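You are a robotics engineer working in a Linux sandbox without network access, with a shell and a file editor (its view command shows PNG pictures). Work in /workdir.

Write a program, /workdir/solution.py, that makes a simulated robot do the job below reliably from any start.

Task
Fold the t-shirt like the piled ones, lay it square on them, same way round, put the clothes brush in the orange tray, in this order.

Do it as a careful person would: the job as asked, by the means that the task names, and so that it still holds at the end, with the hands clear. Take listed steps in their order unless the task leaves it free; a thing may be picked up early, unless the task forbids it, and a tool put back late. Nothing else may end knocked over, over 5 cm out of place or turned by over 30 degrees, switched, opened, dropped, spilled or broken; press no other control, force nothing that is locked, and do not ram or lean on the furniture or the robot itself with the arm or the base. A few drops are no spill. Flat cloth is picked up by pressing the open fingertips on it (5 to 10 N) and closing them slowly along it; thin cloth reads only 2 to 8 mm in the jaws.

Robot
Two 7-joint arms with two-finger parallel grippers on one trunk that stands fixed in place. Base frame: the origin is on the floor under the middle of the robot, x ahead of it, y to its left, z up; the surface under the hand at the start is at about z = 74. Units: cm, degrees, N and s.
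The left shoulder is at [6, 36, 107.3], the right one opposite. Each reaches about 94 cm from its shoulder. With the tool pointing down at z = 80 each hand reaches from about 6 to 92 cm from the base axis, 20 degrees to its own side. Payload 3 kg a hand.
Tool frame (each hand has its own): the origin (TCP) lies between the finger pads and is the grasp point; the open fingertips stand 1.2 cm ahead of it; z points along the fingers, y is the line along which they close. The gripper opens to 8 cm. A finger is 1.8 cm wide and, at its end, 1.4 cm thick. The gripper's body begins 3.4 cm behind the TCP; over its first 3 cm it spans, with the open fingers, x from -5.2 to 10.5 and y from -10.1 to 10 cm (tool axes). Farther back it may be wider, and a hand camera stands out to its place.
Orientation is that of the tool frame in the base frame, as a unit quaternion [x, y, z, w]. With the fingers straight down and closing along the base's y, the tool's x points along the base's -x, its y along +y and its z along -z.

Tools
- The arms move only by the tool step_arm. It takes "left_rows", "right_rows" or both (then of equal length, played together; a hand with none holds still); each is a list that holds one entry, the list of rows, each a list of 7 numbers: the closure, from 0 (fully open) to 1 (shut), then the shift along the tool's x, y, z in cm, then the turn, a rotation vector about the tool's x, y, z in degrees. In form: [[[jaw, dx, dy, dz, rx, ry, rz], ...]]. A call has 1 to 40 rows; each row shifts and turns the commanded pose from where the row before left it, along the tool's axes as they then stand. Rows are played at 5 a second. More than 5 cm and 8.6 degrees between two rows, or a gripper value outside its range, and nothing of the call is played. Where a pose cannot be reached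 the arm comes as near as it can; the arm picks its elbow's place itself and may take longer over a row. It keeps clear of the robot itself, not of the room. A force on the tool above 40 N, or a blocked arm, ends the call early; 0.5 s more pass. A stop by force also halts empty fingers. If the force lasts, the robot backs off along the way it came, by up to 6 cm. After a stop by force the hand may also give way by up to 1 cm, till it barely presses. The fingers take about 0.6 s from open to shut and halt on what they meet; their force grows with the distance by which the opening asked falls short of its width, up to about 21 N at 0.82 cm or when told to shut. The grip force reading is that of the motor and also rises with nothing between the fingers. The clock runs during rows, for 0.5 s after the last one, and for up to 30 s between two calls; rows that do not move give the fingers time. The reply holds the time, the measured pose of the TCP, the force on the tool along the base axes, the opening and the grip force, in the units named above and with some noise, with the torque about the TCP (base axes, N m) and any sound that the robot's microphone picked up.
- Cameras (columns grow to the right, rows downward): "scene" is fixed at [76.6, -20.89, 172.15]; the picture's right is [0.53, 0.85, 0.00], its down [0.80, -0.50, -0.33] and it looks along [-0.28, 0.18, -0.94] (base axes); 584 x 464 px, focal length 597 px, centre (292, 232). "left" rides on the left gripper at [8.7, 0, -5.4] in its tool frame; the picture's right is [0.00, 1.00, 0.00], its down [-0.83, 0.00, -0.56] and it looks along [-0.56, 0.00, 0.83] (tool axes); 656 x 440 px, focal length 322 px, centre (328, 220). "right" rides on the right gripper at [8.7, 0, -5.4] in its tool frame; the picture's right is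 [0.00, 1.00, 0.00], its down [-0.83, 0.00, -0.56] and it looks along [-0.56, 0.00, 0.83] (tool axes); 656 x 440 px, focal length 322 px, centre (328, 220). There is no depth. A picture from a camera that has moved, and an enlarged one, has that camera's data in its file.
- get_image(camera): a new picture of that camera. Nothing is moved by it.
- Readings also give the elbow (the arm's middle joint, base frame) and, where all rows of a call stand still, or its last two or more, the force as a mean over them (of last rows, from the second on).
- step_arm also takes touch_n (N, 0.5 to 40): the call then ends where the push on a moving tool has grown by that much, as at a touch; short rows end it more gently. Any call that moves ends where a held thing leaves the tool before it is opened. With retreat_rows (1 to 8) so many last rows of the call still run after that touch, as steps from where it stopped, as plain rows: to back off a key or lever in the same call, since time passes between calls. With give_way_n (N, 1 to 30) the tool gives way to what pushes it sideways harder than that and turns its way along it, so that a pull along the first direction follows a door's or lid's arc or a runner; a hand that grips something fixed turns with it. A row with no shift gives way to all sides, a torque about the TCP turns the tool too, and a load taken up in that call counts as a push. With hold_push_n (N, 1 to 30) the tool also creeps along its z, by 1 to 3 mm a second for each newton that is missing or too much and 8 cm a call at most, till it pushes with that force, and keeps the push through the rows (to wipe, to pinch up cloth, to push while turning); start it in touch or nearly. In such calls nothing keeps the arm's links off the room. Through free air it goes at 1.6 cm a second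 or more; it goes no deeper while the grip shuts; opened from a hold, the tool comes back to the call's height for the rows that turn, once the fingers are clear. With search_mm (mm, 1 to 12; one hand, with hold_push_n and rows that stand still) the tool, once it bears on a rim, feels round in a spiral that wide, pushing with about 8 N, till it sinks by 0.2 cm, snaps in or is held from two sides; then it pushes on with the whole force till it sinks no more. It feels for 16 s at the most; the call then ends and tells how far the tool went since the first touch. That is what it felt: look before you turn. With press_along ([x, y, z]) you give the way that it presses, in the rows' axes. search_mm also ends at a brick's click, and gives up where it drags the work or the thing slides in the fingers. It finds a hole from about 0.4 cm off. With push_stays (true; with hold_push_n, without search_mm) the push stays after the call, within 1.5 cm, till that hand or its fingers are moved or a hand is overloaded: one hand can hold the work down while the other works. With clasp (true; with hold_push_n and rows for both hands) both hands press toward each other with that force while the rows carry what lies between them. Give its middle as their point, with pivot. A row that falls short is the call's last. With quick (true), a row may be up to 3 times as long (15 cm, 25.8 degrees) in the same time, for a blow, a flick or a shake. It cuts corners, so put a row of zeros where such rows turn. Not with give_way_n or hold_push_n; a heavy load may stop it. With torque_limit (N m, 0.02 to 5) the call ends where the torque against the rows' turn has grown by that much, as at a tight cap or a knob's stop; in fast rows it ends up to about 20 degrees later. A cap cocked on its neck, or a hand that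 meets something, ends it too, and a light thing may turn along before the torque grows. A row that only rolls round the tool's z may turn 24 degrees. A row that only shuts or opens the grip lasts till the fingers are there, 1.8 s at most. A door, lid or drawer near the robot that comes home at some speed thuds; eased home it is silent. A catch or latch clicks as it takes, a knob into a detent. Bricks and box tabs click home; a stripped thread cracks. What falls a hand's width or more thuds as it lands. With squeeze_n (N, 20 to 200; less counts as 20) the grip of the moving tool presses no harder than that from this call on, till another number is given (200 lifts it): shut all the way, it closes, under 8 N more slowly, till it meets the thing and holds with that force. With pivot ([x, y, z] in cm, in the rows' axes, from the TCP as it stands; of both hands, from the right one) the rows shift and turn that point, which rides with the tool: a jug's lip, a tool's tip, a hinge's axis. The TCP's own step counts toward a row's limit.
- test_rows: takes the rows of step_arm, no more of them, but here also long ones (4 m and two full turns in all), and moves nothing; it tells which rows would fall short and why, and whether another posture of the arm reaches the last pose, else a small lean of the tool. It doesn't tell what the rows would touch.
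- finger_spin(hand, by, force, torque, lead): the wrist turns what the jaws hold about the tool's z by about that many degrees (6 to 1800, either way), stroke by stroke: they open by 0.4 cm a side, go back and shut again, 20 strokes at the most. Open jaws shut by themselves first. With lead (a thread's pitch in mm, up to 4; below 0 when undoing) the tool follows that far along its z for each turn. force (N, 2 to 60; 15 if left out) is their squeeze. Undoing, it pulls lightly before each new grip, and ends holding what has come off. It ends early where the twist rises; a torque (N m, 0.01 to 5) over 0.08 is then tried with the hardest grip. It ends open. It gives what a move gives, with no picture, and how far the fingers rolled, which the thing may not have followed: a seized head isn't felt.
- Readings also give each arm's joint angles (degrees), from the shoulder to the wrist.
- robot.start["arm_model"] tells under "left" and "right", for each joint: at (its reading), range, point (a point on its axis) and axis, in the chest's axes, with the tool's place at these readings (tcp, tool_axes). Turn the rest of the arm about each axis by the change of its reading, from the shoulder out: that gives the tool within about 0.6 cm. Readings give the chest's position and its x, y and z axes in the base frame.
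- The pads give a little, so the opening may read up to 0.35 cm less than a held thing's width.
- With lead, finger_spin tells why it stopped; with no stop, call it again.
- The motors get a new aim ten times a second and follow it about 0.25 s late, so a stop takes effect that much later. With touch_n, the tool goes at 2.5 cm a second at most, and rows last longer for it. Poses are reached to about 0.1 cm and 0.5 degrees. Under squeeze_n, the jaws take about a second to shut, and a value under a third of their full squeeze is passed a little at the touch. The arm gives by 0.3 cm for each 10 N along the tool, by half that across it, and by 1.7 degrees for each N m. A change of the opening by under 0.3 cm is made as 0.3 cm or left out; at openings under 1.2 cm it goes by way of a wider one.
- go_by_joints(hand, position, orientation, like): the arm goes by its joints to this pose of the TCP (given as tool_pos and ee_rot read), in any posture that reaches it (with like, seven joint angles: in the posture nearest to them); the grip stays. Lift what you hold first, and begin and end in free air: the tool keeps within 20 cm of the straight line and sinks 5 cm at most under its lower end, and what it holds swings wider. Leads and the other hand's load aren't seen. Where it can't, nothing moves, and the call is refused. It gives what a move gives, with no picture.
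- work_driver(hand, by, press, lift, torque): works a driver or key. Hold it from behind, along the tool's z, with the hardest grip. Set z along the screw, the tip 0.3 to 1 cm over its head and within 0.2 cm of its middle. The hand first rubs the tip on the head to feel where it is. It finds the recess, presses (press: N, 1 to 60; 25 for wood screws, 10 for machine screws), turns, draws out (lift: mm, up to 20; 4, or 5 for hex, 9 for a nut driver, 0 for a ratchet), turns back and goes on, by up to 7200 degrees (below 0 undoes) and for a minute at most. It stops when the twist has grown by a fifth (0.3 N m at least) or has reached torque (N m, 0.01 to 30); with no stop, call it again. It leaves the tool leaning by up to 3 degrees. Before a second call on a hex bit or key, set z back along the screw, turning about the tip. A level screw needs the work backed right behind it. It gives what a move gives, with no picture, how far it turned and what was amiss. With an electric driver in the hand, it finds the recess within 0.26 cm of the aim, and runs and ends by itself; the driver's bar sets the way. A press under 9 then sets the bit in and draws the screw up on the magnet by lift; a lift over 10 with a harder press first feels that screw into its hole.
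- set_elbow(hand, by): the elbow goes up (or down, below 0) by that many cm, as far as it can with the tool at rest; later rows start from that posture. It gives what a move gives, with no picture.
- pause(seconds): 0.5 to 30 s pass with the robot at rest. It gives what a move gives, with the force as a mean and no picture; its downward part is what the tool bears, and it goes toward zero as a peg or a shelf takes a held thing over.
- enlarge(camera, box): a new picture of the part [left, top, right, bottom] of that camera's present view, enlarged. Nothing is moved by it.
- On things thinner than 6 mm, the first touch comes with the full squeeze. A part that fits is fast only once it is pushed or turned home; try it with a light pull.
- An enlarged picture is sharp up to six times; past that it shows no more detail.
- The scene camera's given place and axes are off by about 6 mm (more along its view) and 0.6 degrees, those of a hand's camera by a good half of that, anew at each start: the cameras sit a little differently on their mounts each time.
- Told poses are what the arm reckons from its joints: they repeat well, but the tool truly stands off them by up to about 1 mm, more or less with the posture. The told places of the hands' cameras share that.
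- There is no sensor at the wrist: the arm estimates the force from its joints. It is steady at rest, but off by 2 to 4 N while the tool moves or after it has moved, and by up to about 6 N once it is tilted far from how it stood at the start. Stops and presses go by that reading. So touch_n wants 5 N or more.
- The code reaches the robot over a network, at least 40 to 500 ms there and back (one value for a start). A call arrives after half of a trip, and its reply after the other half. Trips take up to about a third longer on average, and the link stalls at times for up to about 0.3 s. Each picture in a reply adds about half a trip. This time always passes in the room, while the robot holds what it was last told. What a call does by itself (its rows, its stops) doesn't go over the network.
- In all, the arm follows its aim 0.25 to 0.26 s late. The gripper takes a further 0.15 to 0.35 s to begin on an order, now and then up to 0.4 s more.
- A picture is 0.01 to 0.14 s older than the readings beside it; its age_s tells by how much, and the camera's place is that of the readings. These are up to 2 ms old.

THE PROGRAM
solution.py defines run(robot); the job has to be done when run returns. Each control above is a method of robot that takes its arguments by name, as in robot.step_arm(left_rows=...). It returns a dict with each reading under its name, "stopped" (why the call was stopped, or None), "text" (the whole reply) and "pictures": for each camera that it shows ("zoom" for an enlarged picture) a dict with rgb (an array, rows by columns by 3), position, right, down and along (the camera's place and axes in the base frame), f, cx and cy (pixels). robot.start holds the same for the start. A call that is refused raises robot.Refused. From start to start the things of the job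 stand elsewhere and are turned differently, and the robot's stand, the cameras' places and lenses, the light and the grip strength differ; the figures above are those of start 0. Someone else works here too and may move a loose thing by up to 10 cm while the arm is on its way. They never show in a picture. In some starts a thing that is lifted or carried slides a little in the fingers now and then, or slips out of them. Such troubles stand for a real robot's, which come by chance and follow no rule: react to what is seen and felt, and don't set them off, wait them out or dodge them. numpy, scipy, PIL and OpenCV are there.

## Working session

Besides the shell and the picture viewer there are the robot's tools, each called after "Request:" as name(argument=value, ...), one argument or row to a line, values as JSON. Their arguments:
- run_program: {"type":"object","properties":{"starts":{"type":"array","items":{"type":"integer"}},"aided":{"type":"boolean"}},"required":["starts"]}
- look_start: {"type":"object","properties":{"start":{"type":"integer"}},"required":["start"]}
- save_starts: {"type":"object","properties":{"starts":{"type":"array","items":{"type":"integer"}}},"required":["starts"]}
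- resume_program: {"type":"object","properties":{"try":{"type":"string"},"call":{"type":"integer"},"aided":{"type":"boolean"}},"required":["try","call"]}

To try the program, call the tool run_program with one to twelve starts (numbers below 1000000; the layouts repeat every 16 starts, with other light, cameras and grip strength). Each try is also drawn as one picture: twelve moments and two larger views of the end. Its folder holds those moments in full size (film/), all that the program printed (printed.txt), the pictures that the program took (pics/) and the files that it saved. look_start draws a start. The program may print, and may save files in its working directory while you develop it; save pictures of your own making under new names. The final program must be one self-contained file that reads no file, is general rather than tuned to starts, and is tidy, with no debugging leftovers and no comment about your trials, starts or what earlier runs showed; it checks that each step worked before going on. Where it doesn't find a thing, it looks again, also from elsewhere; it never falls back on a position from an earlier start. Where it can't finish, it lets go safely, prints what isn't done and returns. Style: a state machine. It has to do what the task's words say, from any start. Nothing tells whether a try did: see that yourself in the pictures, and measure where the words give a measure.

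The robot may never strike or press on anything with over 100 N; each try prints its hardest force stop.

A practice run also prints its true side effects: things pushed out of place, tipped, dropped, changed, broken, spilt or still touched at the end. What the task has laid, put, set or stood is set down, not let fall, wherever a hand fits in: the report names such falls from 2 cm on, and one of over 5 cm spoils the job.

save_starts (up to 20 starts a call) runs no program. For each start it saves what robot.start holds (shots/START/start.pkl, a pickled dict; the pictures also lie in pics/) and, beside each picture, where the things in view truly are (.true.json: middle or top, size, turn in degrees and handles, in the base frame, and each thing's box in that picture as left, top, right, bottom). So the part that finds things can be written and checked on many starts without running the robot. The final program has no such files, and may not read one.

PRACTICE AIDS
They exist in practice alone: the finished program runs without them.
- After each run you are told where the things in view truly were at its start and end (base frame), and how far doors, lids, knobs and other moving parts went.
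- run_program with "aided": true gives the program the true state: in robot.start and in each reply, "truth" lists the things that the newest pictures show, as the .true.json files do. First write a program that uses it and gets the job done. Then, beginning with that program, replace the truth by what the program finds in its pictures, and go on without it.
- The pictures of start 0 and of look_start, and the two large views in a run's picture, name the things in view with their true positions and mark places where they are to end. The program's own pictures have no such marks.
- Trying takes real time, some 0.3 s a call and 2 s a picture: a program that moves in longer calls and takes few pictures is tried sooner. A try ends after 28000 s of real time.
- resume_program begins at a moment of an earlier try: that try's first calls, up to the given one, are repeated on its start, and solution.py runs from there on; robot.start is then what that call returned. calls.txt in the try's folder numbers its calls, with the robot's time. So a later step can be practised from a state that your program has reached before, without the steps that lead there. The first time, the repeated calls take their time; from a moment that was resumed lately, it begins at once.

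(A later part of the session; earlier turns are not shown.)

Request:
run_program(
  starts=[0,1,2,3,5,8,9,10,11,12,13,14],
  aided=true,
)

```text
start 0: the program ran to its end; ended at 335 s after 173 calls; force stops 0; side effects: none; picture: runs/069_start0/film.png
truly, at the start (base frame, cm): purple t-shirt middle [63.6, -33.6, 75.1], its own corners (two of the hem, then the upper outer ends) [[61.9, -19.8, 77.4], [93.6, -29.3, 74.2], [54.4, -3.1, 74.1], [64.2, -67.0, 74.1]], the middle of its top edge [42.0, -39.3, 74.2], 53% lying open; clothes brush middle [58.6, 3.2, 75.8], turned 172.0 degrees; crew tray top [77.0, 10.0, 74.4], turned -90.0 degrees; orange tray middle [77.0, 10.0, 75.7], turned -90.0 degrees
truly, at the end (base frame, cm): purple t-shirt middle [54.8, -84.8, 81.0], its own corners (two of the hem, then the upper outer ends) [[67.8, -77.2, 80.0], [68.9, -84.0, 80.0], [59.9, -85.3, 80.0], [61.1, -85.3, 81.3]], the middle of its top edge [71.7, -80.0, 80.0], 28% lying open; clothes brush middle [77.9, 10.3, 76.2], turned 90.0 degrees; crew tray top [77.5, 10.1, 74.4], turned -90.0 degrees
hems [2.4 3. ]
edge 5.1
check 1.2 [1.5 0.6]
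The job is done.

start 1: the program ran to its end; ended at 325 s after 165 calls; force stops 1, the hardest at 40 N; side effects: none; picture: runs/069_start1/film.png
truly, at the start (base frame, cm): purple t-shirt middle [48.0, -17.5, 75.1], its own corners (two of the hem, then the upper outer ends) [[46.2, -3.7, 77.4], [77.9, -13.1, 74.2], [38.7, 12.9, 74.1], [48.8, -50.9, 74.1]], the middle of its top edge [26.4, -23.4, 74.2], 53% lying open; clothes brush middle [41.1, 28.7, 75.8], turned 164.0 degrees; crew tray top [62.0, 25.0, 74.4], turned -90.0 degrees; orange tray middle [62.0, 25.0, 75.7], turned -90.0 degrees
truly, at the end (base frame, cm): purple t-shirt middle [48.6, -72.7, 81.0], its own corners (two of the hem, then the upper outer ends) [[62.6, -62.8, 81.0], [62.6, -72.7, 80.0], [50.2, -73.9, 80.0], [54.0, -76.2, 81.1]], the middle of its top edge [64.8, -66.4, 80.4], 28% lying open; clothes brush middle [62.2, 25.5, 76.2], turned 90.0 degrees; crew tray top [62.1, 25.0, 74.4], turned -90.0 degrees; orange tray middle [62.1, 25.0, 75.7], turned -90.0 degrees; folded purple t-shirt middle [50.6, -71.4, 78.9], turned -73.0 degrees; folded purple t-shirt middle [50.5, -70.8, 76.9], turned -72.0 degrees; folded purple t-shirt middle [50.2, -71.5, 75.0], turned -75.0 degrees
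hems [5.4 4.1]
edge 6.5
check 1.4 [0.1 1.2]
The job is done.

start 2: the program ran to its end; ended at 306 s after 164 calls; force stops 0; side effects: none; picture: runs/069_start2/film.png
truly, at the start (base frame, cm): purple t-shirt middle [61.8, -19.4, 75.1], its own corners (two of the hem, then the upper outer ends) [[60.0, -5.6, 77.4], [91.7, -15.1, 74.2], [52.6, 11.1, 74.1], [62.4, -52.8, 74.1]], the middle of its top edge [40.2, -25.2, 74.2], 53% lying open; clothes brush middle [63.0, 28.0, 75.8], turned -25.0 degrees; crew tray top [77.0, 25.0, 74.4], turned -90.0 degrees
truly, at the end (base frame, cm): purple t-shirt middle [57.2, -72.2, 81.0], its own corners (two of the hem, then the upper outer ends) [[73.2, -66.5, 80.0], [68.7, -76.2, 80.0], [58.8, -73.1, 80.0], [64.2, -74.9, 81.1]], the middle of its top edge [75.0, -73.5, 80.0], 29% lying open; clothes brush middle [76.3, 24.9, 76.2], turned -90.0 degrees; crew tray top [76.6, 24.9, 74.4], turned -90.0 degrees; folded purple t-shirt middle [59.9, -72.1, 78.9], turned -95.0 degrees; orange tray middle [76.6, 24.9, 75.7], turned -90.0 degrees
hems [4.7 3.4]
edge 5.5
check 1.0 [-0.2  0.1]
The job is done.

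start 3: the program ran to its end; ended at 326 s after 173 calls; force stops 0; side effects: none; picture: runs/069_start3/film.png
truly, at the start (base frame, cm): purple t-shirt middle [63.1, -28.2, 75.1], its own corners (two of the hem, then the upper outer ends) [[61.2, -14.4, 77.4], [93.0, -23.7, 74.2], [53.7, 2.2, 74.1], [64.0, -61.6, 74.1]], the middle of its top edge [41.5, -34.2, 74.2], 53% lying open; clothes brush middle [47.3, 12.5, 75.8], turned -86.0 degrees; crew tray top [77.0, 15.0, 74.4], turned -90.0 degrees; orange tray middle [77.0, 15.0, 75.7], turned -90.0 degrees
truly, at the end (base frame, cm): purple t-shirt middle [53.6, -80.0, 81.1], its own corners (two of the hem, then the upper outer ends) [[68.5, -79.4, 80.0], [59.7, -79.5, 80.0], [56.0, -79.7, 80.0], [62.4, -83.9, 80.3]], the middle of its top edge [73.0, -83.4, 80.0], 29% lying open; clothes brush middle [76.9, 15.1, 76.2], turned -90.0 degrees; crew tray top [77.1, 15.0, 74.4], turned -90.0 degrees
hems [3.1 2.8]
edge 5.8
check 2.5 [-0.7 -0. ]
Not done: fold the t-shirt neatly and lay it square on the pile

start 5: the program ran to its end; ended at 333 s after 164 calls; force stops 0; side effects: none; picture: runs/069_start5/film.png
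truly, at the start (base frame, cm): purple t-shirt middle [51.8, -19.4, 75.1], its own corners (two of the hem, then the upper outer ends) [[50.1, -5.6, 77.4], [81.7, -15.1, 74.2], [42.6, 11.1, 74.1], [52.4, -52.8, 74.1]], the middle of its top edge [30.2, -25.2, 74.2], 53% lying open; clothes brush middle [55.6, 33.0, 75.8], turned 79.0 degrees; crew tray top [67.0, 25.0, 74.4], turned -90.0 degrees; orange tray middle [67.0, 25.0, 75.7], turned -90.0 degrees
truly, at the end (base frame, cm): purple t-shirt middle [43.4, -71.7, 81.2], its own corners (two of the hem, then the upper outer ends) [[55.5, -70.6, 80.0], [54.1, -71.3, 80.0], [45.6, -70.8, 80.0], [51.7, -70.8, 81.5]], the middle of its top edge [61.7, -70.7, 80.0], 28% lying open; clothes brush middle [66.9, 24.8, 76.2], turned 90.0 degrees; crew tray top [67.1, 24.8, 74.4], turned -90.0 degrees; orange tray middle [67.1, 24.8, 75.7], turned -90.0 degrees; folded purple t-shirt middle [47.7, -69.8, 78.9], turned -87.0 degrees; folded purple t-shirt middle [47.8, -69.2, 76.9], turned -86.0 degrees; folded purple t-shirt middle [47.3, -69.7, 75.0], turned -88.0 degrees
hems [3.7 4.4]
edge 5.2
check 1.4 [-1.3 -1.1]
The job is done.

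start 8: the program ran to its end; ended at 300 s after 164 calls; force stops 0; side effects: none; picture: runs/069_start8/film.png
truly, at the start (base frame, cm): purple t-shirt middle [55.5, -27.8, 75.1], its own corners (two of the hem, then the upper outer ends) [[53.8, -14.0, 77.4], [85.5, -23.6, 74.2], [46.4, 2.7, 74.1], [56.0, -61.2, 74.1]], the middle of its top edge [33.9, -33.5, 74.2], 53% lying open; clothes brush middle [41.2, 13.8, 75.8], turned -49.0 degrees; crew tray top [72.0, 15.0, 74.4], turned -90.0 degrees; orange tray middle [72.0, 15.0, 75.7], turned -90.0 degrees
truly, at the end (base frame, cm): purple t-shirt middle [53.6, -82.0, 81.1], its own corners (two of the hem, then the upper outer ends) [[66.7, -73.2, 80.0], [67.3, -83.1, 80.0], [58.1, -83.6, 80.0], [58.5, -82.0, 80.3]], the middle of its top edge [71.6, -80.3, 80.0], 29% lying open; clothes brush middle [71.0, 14.1, 76.2], turned -90.0 degrees; crew tray top [71.4, 14.9, 74.4], turned -90.0 degrees
hems [6.7 8. ]
edge 4.4
check 1.2 [ 1.5 -0.5]
The job is done.

start 9: the program ran to its end; ended at 373 s after 173 calls; force stops 0; side effects: none; picture: runs/069_start9/film.png
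truly, at the start (base frame, cm): purple t-shirt middle [56.8, -19.4, 75.1], its own corners (two of the hem, then the upper outer ends) [[55.0, -5.6, 77.4], [86.7, -15.1, 74.2], [47.6, 11.1, 74.1], [57.4, -52.8, 74.1]], the middle of its top edge [35.2, -25.2, 74.2], 53% lying open; clothes brush middle [55.2, 24.8, 75.8], turned 75.0 degrees; crew tray top [72.0, 25.0, 74.4], turned -90.0 degrees; orange tray middle [72.0, 25.0, 75.7], turned -90.0 degrees
truly, at the end (base frame, cm): purple t-shirt middle [57.1, -73.1, 81.0], its own corners (two of the hem, then the upper outer ends) [[69.4, -67.3, 80.0], [70.1, -72.3, 80.0], [60.2, -72.2, 80.0], [64.3, -75.7, 81.1]], the middle of its top edge [74.7, -71.4, 80.0], 28% lying open; clothes brush middle [72.5, 25.4, 76.2], turned 90.0 degrees; crew tray top [72.2, 25.1, 74.4], turned -90.0 degrees; orange tray middle [72.2, 25.1, 75.7], turned -90.0 degrees; folded purple t-shirt middle [58.7, -72.2, 78.9], turned -83.0 degrees; folded purple t-shirt middle [58.7, -71.6, 76.9], turned -81.0 degrees
hems [4.8 5. ]
edge 4.7
check 0.5 [ 1.  -0.5]
The job is done.

start 10: the program ran to its end; ended at 324 s after 164 calls; force stops 0; side effects: none; picture: runs/069_start10/film.png
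truly, at the start (base frame, cm): purple t-shirt middle [51.8, -14.4, 75.1], its own corners (two of the hem, then the upper outer ends) [[50.1, -0.6, 77.4], [81.7, -10.1, 74.2], [42.6, 16.1, 74.1], [52.4, -47.8, 74.1]], the middle of its top edge [30.2, -20.2, 74.2], 53% lying open; clothes brush middle [53.4, 28.4, 75.8], turned 71.0 degrees; crew tray top [67.0, 30.0, 74.4], turned -90.0 degrees; orange tray middle [67.0, 30.0, 75.7], turned -90.0 degrees
truly, at the end (base frame, cm): purple t-shirt middle [48.6, -68.2, 81.1], its own corners (two of the hem, then the upper outer ends) [[61.0, -66.9, 80.0], [60.0, -67.9, 80.2], [49.4, -65.9, 80.0], [58.2, -68.1, 81.1]], the middle of its top edge [67.3, -71.0, 80.0], 30% lying open; clothes brush middle [67.4, 30.3, 76.2], turned 90.0 degrees; crew tray top [67.4, 30.0, 74.4], turned -90.0 degrees; orange tray middle [67.4, 30.0, 75.7], turned -90.0 degrees; folded purple t-shirt middle [53.2, -66.3, 78.9], turned -95.0 degrees; folded purple t-shirt middle [53.4, -65.7, 76.9], turned -94.0 degrees; folded purple t-shirt middle [52.8, -66.3, 75.0], turned -97.0 degrees
hems [5.7 5.3]
edge 5.7
check 2.6 [-0.7 -1.7]
Not done: fold the t-shirt neatly and lay it square on the pile

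start 11: the program ran to its end; ended at 356 s after 196 calls; force stops 1, the hardest at 40 N; side effects: none; picture: runs/069_start11/film.png
truly, at the start (base frame, cm): purple t-shirt middle [46.8, -24.4, 75.1], its own corners (two of the hem, then the upper outer ends) [[45.0, -10.6, 77.4], [76.7, -20.1, 74.2], [37.6, 6.1, 74.1], [47.4, -57.8, 74.1]], the middle of its top edge [25.2, -30.2, 74.2], 53% lying open; clothes brush middle [38.0, 24.7, 75.8], turned 9.0 degrees; crew tray top [62.0, 20.0, 74.4], turned -90.0 degrees; orange tray middle [62.0, 20.0, 75.7], turned -90.0 degrees
truly, at the end (base frame, cm): purple t-shirt middle [49.9, -77.5, 81.0], its own corners (two of the hem, then the upper outer ends) [[62.9, -73.7, 80.0], [64.3, -83.9, 80.0], [55.4, -78.8, 80.0], [55.3, -78.4, 81.6]], the middle of its top edge [67.7, -78.0, 80.0], 30% lying open; clothes brush middle [60.4, 19.8, 76.2], turned 90.0 degrees; crew tray top [61.1, 19.9, 74.4], turned -90.0 degrees; orange tray middle [61.1, 19.9, 75.7], turned -90.0 degrees
hems [3.7 4.8]
edge 4.6
check 1.5 [1.3 0.4]
The job is done.

start 12: the program ran to its end; ended at 387 s after 203 calls; force stops 1, the hardest at 40 N; side effects: none; picture: runs/069_start12/film.png
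truly, at the start (base frame, cm): purple t-shirt middle [51.8, -34.4, 75.1], its own corners (two of the hem, then the upper outer ends) [[50.1, -20.6, 77.4], [81.7, -30.1, 74.2], [42.6, -3.9, 74.1], [52.4, -67.8, 74.1]], the middle of its top edge [30.2, -40.2, 74.2], 53% lying open; clothes brush middle [38.6, 11.5, 75.8], turned -23.0 degrees; crew tray top [67.0, 10.0, 74.4], turned -90.0 degrees; orange tray middle [67.0, 10.0, 75.7], turned -90.0 degrees
truly, at the end (base frame, cm): purple t-shirt middle [43.9, -89.0, 81.1], its own corners (two of the hem, then the upper outer ends) [[57.7, -80.0, 80.0], [50.7, -86.4, 80.0], [47.4, -87.9, 80.0], [50.8, -91.0, 81.3]], the middle of its top edge [62.5, -88.4, 80.0], 28% lying open; clothes brush middle [66.7, 8.5, 76.2], turned -91.0 degrees; crew tray top [66.8, 9.2, 74.4], turned -90.0 degrees
hems [5.5 4. ]
edge 5.8
check 1.4 [ 0.1 -1.7]
The job is done.

start 13: the program ran to its end; ended at 406 s after 200 calls; force stops 1, the hardest at 40 N; side effects: none; picture: runs/069_start13/film.png
truly, at the start (base frame, cm): purple t-shirt middle [46.8, -14.4, 75.1], its own corners (two of the hem, then the upper outer ends) [[45.1, -0.6, 77.4], [76.7, -10.1, 74.2], [37.6, 16.1, 74.1], [47.4, -47.8, 74.1]], the middle of its top edge [25.2, -20.2, 74.2], 53% lying open; clothes brush middle [28.9, 25.3, 75.8], turned -168.0 degrees; crew tray top [62.0, 30.0, 74.4], turned -90.0 degrees; orange tray middle [62.0, 30.0, 75.7], turned -90.0 degrees
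truly, at the end (base frame, cm): purple t-shirt middle [38.3, -69.1, 81.2], its own corners (two of the hem, then the upper outer ends) [[50.1, -67.1, 80.0], [45.9, -71.3, 81.5], [43.6, -71.0, 80.0], [44.1, -72.2, 82.6]], the middle of its top edge [57.3, -71.3, 80.0], 28% lying open; clothes brush middle [62.1, 30.4, 76.2], turned -90.0 degrees; crew tray top [62.3, 30.0, 74.4], turned -90.0 degrees; orange tray middle [62.3, 30.0, 75.7], turned -90.0 degrees; folded purple t-shirt middle [41.1, -68.3, 78.9], turned -99.0 degrees; folded purple t-shirt middle [41.3, -67.7, 76.9], turned -98.0 degrees; folded purple t-shirt middle [40.7, -68.1, 75.0], turned -100.0 degrees
hems [4.4 5. ]
edge 5.0
check -0.0 [ 1.5 -1.1]
The job is done.

start 14: the program ran to its end; ended at 297 s after 164 calls; force stops 0; side effects: none; picture: runs/069_start14/film.png
truly, at the start (base frame, cm): purple t-shirt middle [61.8, -24.4, 75.1], its own corners (two of the hem, then the upper outer ends) [[60.0, -10.6, 77.4], [91.7, -20.1, 74.2], [52.6, 6.1, 74.1], [62.4, -57.8, 74.1]], the middle of its top edge [40.2, -30.2, 74.2], 53% lying open; clothes brush middle [47.9, 17.1, 75.8], turned -75.0 degrees; crew tray top [77.0, 20.0, 74.4], turned -90.0 degrees; orange tray middle [77.0, 20.0, 75.7], turned -90.0 degrees
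truly, at the end (base frame, cm): purple t-shirt middle [51.9, -74.5, 81.1], its own corners (two of the hem, then the upper outer ends) [[64.7, -71.2, 80.2], [60.5, -73.9, 80.0], [55.1, -72.8, 80.0], [60.2, -77.7, 80.3]], the middle of its top edge [70.9, -76.2, 80.0], 29% lying open; clothes brush middle [76.7, 20.1, 76.2], turned -90.0 degrees; crew tray top [77.0, 19.8, 74.4], turned -90.0 degrees; folded purple t-shirt middle [56.8, -74.0, 78.9], turned -95.0 degrees
hems [4.4 6.1]
edge 6.1
check 1.8 [-0.8 -0.1]
The job is done.
```

```bash
cd /workdir/dev; python3 tab.py 069; python3 tab2.py 069; grep -h -B1 STOP /workdir/runs/069_*/log.txt | sed 's/ j=\[[^]]*\]//g' | cut -c1-170; python3 endview.py 069 4 end
```

```text
069_0   L 35.8 hem 4.0/2.4 dr 2.0 | print 1.4/0.7 tilt 0.4 neck 16.4/1.8 mid -0.9 top 83.6 | le 15.2/15.7 ri 13.5/14.6 fo 17.7/17.8 co 18.4
069_1   L 36.0 hem 4.5/6.4 dr 2.7 | print 0.0/1.3 tilt -1.9 neck 14.6/0.8 mid -2.6 top 83.9 | le 14.0/14.9 ri 15.0/15.8 fo 18.0/18.6 co 16.8
069_2   L 35.8 hem 4.9/7.1 dr 2.3 | print -0.2/0.0 tilt -3.3 neck 15.1/-0.4 mid -2.8 top 83.9 | le 14.5/15.0 ri 14.2/14.6 fo 17.9/19.6 co 16.5
069_3   L 36.2 hem 5.2/5.4 dr 2.5 | print -0.8/0.0 tilt -3.0 neck 15.0/-0.8 mid -4.6 top 84.1 | le 14.3/14.7 ri 13.8/14.9 fo 19.6/21.3 co 16.7
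069_5   L 35.4 hem 6.6/5.8 dr 2.0 | print -1.2/-1.1 tilt -5.6 neck 13.7/-1.5 mid -4.6 top 84.6 | le 13.4/13.9 ri 14.9/15.8 fo 18.6/19.8 co 16.7
069_8   L 36.5 hem 5.6/6.0 dr 1.2 | print 1.4/-0.4 tilt 1.3 neck 16.4/0.1 mid -1.6 top 84.3 | le 14.8/15.7 ri 14.7/14.9 fo 17.5/17.6 co 18.3
069_9   L 36.3 hem 6.0/5.8 dr 1.6 | print 1.0/-0.5 tilt -2.9 neck 15.8/-1.3 mid -1.9 top 83.5 | le 14.0/14.7 ri 14.1/14.6 fo 18.0/19.0 co 17.7
069_10  L 36.4 hem 4.8/4.8 dr 2.5 | print -0.6/-1.7 tilt -4.5 neck 14.5/-2.6 mid -4.4 top 84.4 | le 13.7/14.6 ri 15.6/16.1 fo 19.5/21.1 co 16.6
069_11  L 36.1 hem 6.3/4.5 dr 1.5 | print 1.3/0.5 tilt 5.0 neck 16.1/1.1 mid -1.8 top 84.2 | le 14.8/15.4 ri 15.3/15.9 fo 17.6/19.0 co 18.5
069_12  L 36.3 hem 5.1/6.0 dr 2.0 | print 0.2/-1.6 tilt -3.0 neck 15.2/-1.1 mid -3.3 top 83.9 | le 13.4/13.7 ri 15.5/15.7 fo 18.4/19.4 co 17.1
069_13  L 36.2 hem 5.9/4.0 dr 1.8 | print 1.6/-1.0 tilt 1.7 neck 16.1/-0.4 mid -3.1 top 84.1 | le 13.5/14.1 ri 14.2/14.4 fo 17.8/18.3 co 18.1
069_14  L 36.5 hem 7.0/4.6 dr 2.7 | print -0.8/-0.2 tilt -5.8 neck 14.6/-1.7 mid -4.5 top 84.0 | le 14.3/15.0 ri 15.1/15.2 fo 19.3/20.5 co 16.8
069_0   w 0.71/0.71 0.85/0.65 R 8.3/-12.9 Lf 33.2/-13.0 neck0 6.0/-0.5 hem0 4.0/-24.5 2.4/22.0 | hem 13.2/5.4 13.1/-1.5 slv 4.0/-1.3 5.3/-1.5 mid -0.9/0.1
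069_1   w 0.46/0.51 0.44/0.48 R 8.1/-13.0 Lf 33.6/-13.4 neck0 3.6/-2.0 hem0 4.5/-23.9 6.4/20.8 | hem 13.6/5.0 10.8/-4.6 slv -1.5/-2.2 1.4/-5.5 mid -2.6/-0.6
069_2   w 0.46/0.48 0.46/0.48 R 8.0/-12.9 Lf 33.3/-12.9 neck0 3.1/-1.2 hem0 4.9/-24.6 7.1/20.2 | hem 12.7/6.5 9.1/-3.5 slv -1.0/-1.4 4.5/-2.7 mid -2.8/-0.6
069_3   w 0.73/0.45 0.67/0.42 R 8.0/-13.1 Lf 33.7/-13.6 neck0 2.5/0.2 hem0 5.2/-24.5 5.4/22.7 | hem 9.7/2.2 1.2/0.4 slv -2.4/-0.6 4.7/-3.3 mid -4.6/-1.3
069_5   w 0.76/0.76 0.5/0.65 R 8.0/-13.0 Lf 33.0/-13.3 neck0 2.8/-0.3 hem0 6.6/-24.5 5.8/17.0 | hem 7.5/-1.0 6.1/-1.8 slv -2.4/-0.8 3.7/-1.1 mid -4.6/-1.5
069_8   w 0.37/0.61 0.36/0.63 R 8.2/-12.9 Lf 34.1/-12.9 neck0 2.8/-0.3 hem0 5.6/-23.1 6.0/22.3 | hem 12.1/7.6 12.1/-2.3 slv 2.8/-2.1 3.3/-0.6 mid -1.6/-0.2
069_9   w 0.81/0.75 0.86/0.75 R 8.1/-12.8 Lf 33.8/-13.0 neck0 2.2/-0.2 hem0 6.0/-25.2 5.8/19.9 | hem 11.1/3.5 11.2/-1.5 slv 1.4/-0.1 5.0/-4.1 mid -1.9/-0.5
069_10  w 0.47/0.68 0.43/0.74 R 8.0/-13.0 Lf 33.9/-13.7 neck0 2.4/0.1 hem0 4.8/-22.9 4.8/22.4 | hem 7.8/0.9 6.9/-0.1 slv -3.8/0.8 5.1/-0.6 mid -4.4/-1.5
069_11  w 0.61/0.43 0.52/0.41 R 8.0/-12.9 Lf 33.5/-13.7 neck0 5.7/-0.7 hem0 6.3/-24.1 4.5/20.8 | hem 10.8/4.9 13.4/-5.1 slv 3.9/-1.1 3.7/-0.7 mid -1.8/-0.4
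069_12  w 0.35/0.62 0.35/0.59 R 7.8/-13.0 Lf 33.9/-13.5 neck0 2.5/-0.3 hem0 5.1/-22.4 6.0/22.8 | hem 10.5/7.4 3.5/1.0 slv 0.1/-0.5 3.5/-3.6 mid -3.3/-1.5
069_13  w 0.84/0.68 0.8/0.65 R 7.9/-12.9 Lf 33.6/-13.3 neck0 2.2/-0.6 hem0 5.9/-23.6 4.0/20.5 | hem 8.2/2.7 4.7/-2.1 slv 2.4/-2.1 3.1/-3.3 mid -3.1/-1.1
069_14  w 0.64/0.47 0.64/0.45 R 8.0/-13.0 Lf 34.0/-13.4 neck0 2.6/-0.4 hem0 7.0/-25.9 4.6/21.2 | hem 8.0/2.9 4.1/-0.2 slv -1.5/0.5 4.1/-4.0 mid -4.5/-1.3
(47) 20 step 26.3 l:[81.4,28.9,76.2] F=-0.9 w=3.77 r:[38.4,-30.1,118.0] F=0.3 w=7.99
(47)    STOP stopped in row 2 (left hand): the force on the tool changed by as much as was asked; the commanded pose now li
--
(40) 20 step 25.2 l:[71.0,44.8,76.2] F=-0.6 w=3.76 r:[38.5,-30.0,118.1] F=0.7 w=8.01
(40)    STOP stopped in row 2 (left hand): the force on the tool changed by as much as was asked; the commanded pose now li
--
(136) 41 step 56.7 l:[31.2,-1.0,75.5] F=2.0 w=4.75 r:[35.2,-44.7,75.6] F=3.9 w=4.8
(136)    STOP stopped in row 1 (right hand): the force on the tool passed its limit at 40 N (the readings are from after the
--
(1665) 160 step 316.9 l:[62.1,25.8,76.7] F=0.5 w=3.76 r:[46.0,-40.0,106.0] F=-0.1 w=7.99
(1665)    STOP stopped in row 5 (left hand): the force on the tool changed by as much as was asked; the commanded pose now li
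--
(43) 20 step 27.2 l:[71.3,49.2,76.2] F=3.6 w=3.78 r:[38.5,-30.0,118.0] F=-1.1 w=8.0
(43)    STOP stopped in row 2 (left hand): the force on the tool changed by as much as was asked; the commanded pose now li
--
(1755) 159 step 314.8 l:[67.6,30.1,76.6] F=2.4 w=3.78 r:[46.0,-40.0,106.0] F=0.7 w=7.97
(1755)    STOP stopped in row 5 (left hand): the force on the tool changed by as much as was asked; the commanded pose now li
--
(38) 22 step 25.4 l:[46.0,62.0,110.0] F=-0.1 w=8.0 r:[44.0,25.3,76.2] F=0.4 w=3.74
(38)    STOP stopped in row 2 (right hand): the force on the tool changed by as much as was asked; the commanded pose now l
--
(75) 38 step 50.2 l:[71.1,39.3,76.2] F=0.7 w=3.77 r:[46.0,-40.0,106.0] F=-0.7 w=5.74
(75)    STOP stopped in row 2 (left hand): the force on the tool changed by as much as was asked; the commanded pose now li
--
(325) 59 step 84.2 l:[29.8,-7.7,75.5] F=1.0 w=2.35 r:[33.8,-51.4,75.5] F=6.1 w=2.38
(325)    STOP stopped in row 5 (right hand): the force on the tool passed its limit at 40 N (the readings are from after the
--
(1821) 191 step 347.2 l:[60.8,20.4,76.6] F=1.1 w=3.74 r:[46.0,-40.0,106.0] F=0.0 w=8.0
(1821)    STOP stopped in row 5 (left hand): the force on the tool changed by as much as was asked; the commanded pose now li
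--
(43) 20 step 25.9 l:[71.2,28.3,76.3] F=2.3 w=3.74 r:[38.4,-30.0,117.9] F=1.8 w=8.0
(43)    STOP stopped in row 2 (left hand): the force on the tool changed by as much as was asked; the commanded pose now li
--
(802) 81 step 156.8 l:[61.5,-4.4,75.7] F=2.5 w=4.99 r:[33.7,-5.2,75.5] F=3.5 w=4.95
(802)    STOP stopped in row 4 (right hand): the force on the tool passed its limit at 40 N (the readings are from after the
--
(1705) 161 step 321.5 l:[71.1,28.5,81.1] F=0.0 w=3.71 r:[46.0,-40.0,106.0] F=1.3 w=8.0
(1705)    STOP stopped in row 7 (left hand): the force on the tool changed by as much as was asked; the commanded pose now li
--
(1768) 198 step 377.6 l:[66.8,8.7,76.6] F=-0.1 w=3.74 r:[46.0,-40.0,106.0] F=-0.1 w=8.0
(1768)    STOP stopped in row 5 (left hand): the force on the tool changed by as much as was asked; the commanded pose now li
--
(49) 24 step 35.1 l:[46.0,62.0,110.0] F=-1.1 w=8.02 r:[44.0,25.6,76.2] F=0.6 w=3.76
(49)    STOP stopped in row 2 (right hand): the force on the tool changed by as much as was asked; the commanded pose now l
--
(93) 40 step 64.4 l:[70.9,49.2,76.2] F=0.7 w=3.76 r:[46.0,-40.0,106.0] F=0.4 w=5.78
(93)    STOP stopped in row 2 (left hand): the force on the tool changed by as much as was asked; the commanded pose now li
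--
(266) 61 step 101.3 l:[30.1,2.0,75.5] F=-1.1 w=2.85 r:[34.2,-41.7,75.6] F=6.8 w=2.89
(266)    STOP stopped in row 4 (right hand): the force on the tool passed its limit at 40 N (the readings are from after the
--
(1850) 176 step 364.9 l:[70.8,49.2,80.9] F=-2.0 w=2.66 r:[46.1,-40.0,106.0] F=-1.1 w=8.02
(1850)    STOP stopped in row 2 (left hand): the held thing left the tool; the commanded pose is now the measured one
--
(1644) 159 step 288.7 l:[76.7,20.2,76.6] F=1.2 w=3.76 r:[46.0,-40.0,106.0] F=-0.2 w=8.0
(1644)    STOP stopped in row 5 (left hand): the force on the tool changed by as much as was asked; the commanded pose now li
--
(40) 20 step 22.1 l:[80.2,44.6,76.1] F=2.2 w=3.77 r:[38.4,-30.0,117.9] F=0.9 w=7.99
(40)    STOP stopped in row 2 (left hand): the force on the tool changed by as much as was asked; the commanded pose now li
--
(41) 20 step 24.4 l:[81.1,33.8,76.2] F=0.0 w=3.75 r:[38.3,-30.0,118.0] F=-1.7 w=8.01
(41)    STOP stopped in row 2 (left hand): the force on the tool changed by as much as was asked; the commanded pose now li
--
(45) 20 step 28.8 l:[71.0,44.1,76.2] F=1.1 w=3.78 r:[38.4,-30.0,118.0] F=0.7 w=7.99
(45)    STOP stopped in row 2 (left hand): the force on the tool changed by as much as was asked; the commanded pose now li
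--
(1791) 159 step 323.3 l:[66.8,24.9,76.6] F=2.3 w=3.78 r:[46.0,-39.9,106.0] F=1.2 w=7.99
(1791)    STOP stopped in row 5 (left hand): the force on the tool changed by as much as was asked; the commanded pose now li
--
(37) 20 step 23.8 l:[75.4,33.9,76.2] F=1.2 w=3.76 r:[38.3,-30.0,118.0] F=0.7 w=8.01
(37)    STOP stopped in row 2 (left hand): the force on the tool changed by as much as was asked; the commanded pose now li
--
(1703) 159 step 291.7 l:[71.1,14.5,76.7] F=0.7 w=3.76 r:[46.0,-40.0,106.0] F=1.2 w=8.01
(1703)    STOP stopped in row 5 (left hand): the force on the tool changed by as much as was asked; the commanded pose now li
--
(67) 29 step 48.2 l:[76.1,44.3,76.2] F=1.5 w=3.76 r:[38.4,-29.9,118.0] F=-0.9 w=8.01
(67)    STOP stopped in row 2 (left hand): the force on the tool changed by as much as was asked; the commanded pose now li
--
(1765) 168 step 362.4 l:[72.5,25.3,76.6] F=1.5 w=3.76 r:[46.0,-40.0,106.0] F=1.1 w=7.96
(1765)    STOP stopped in row 5 (left hand): the force on the tool changed by as much as was asked; the commanded pose now li
```

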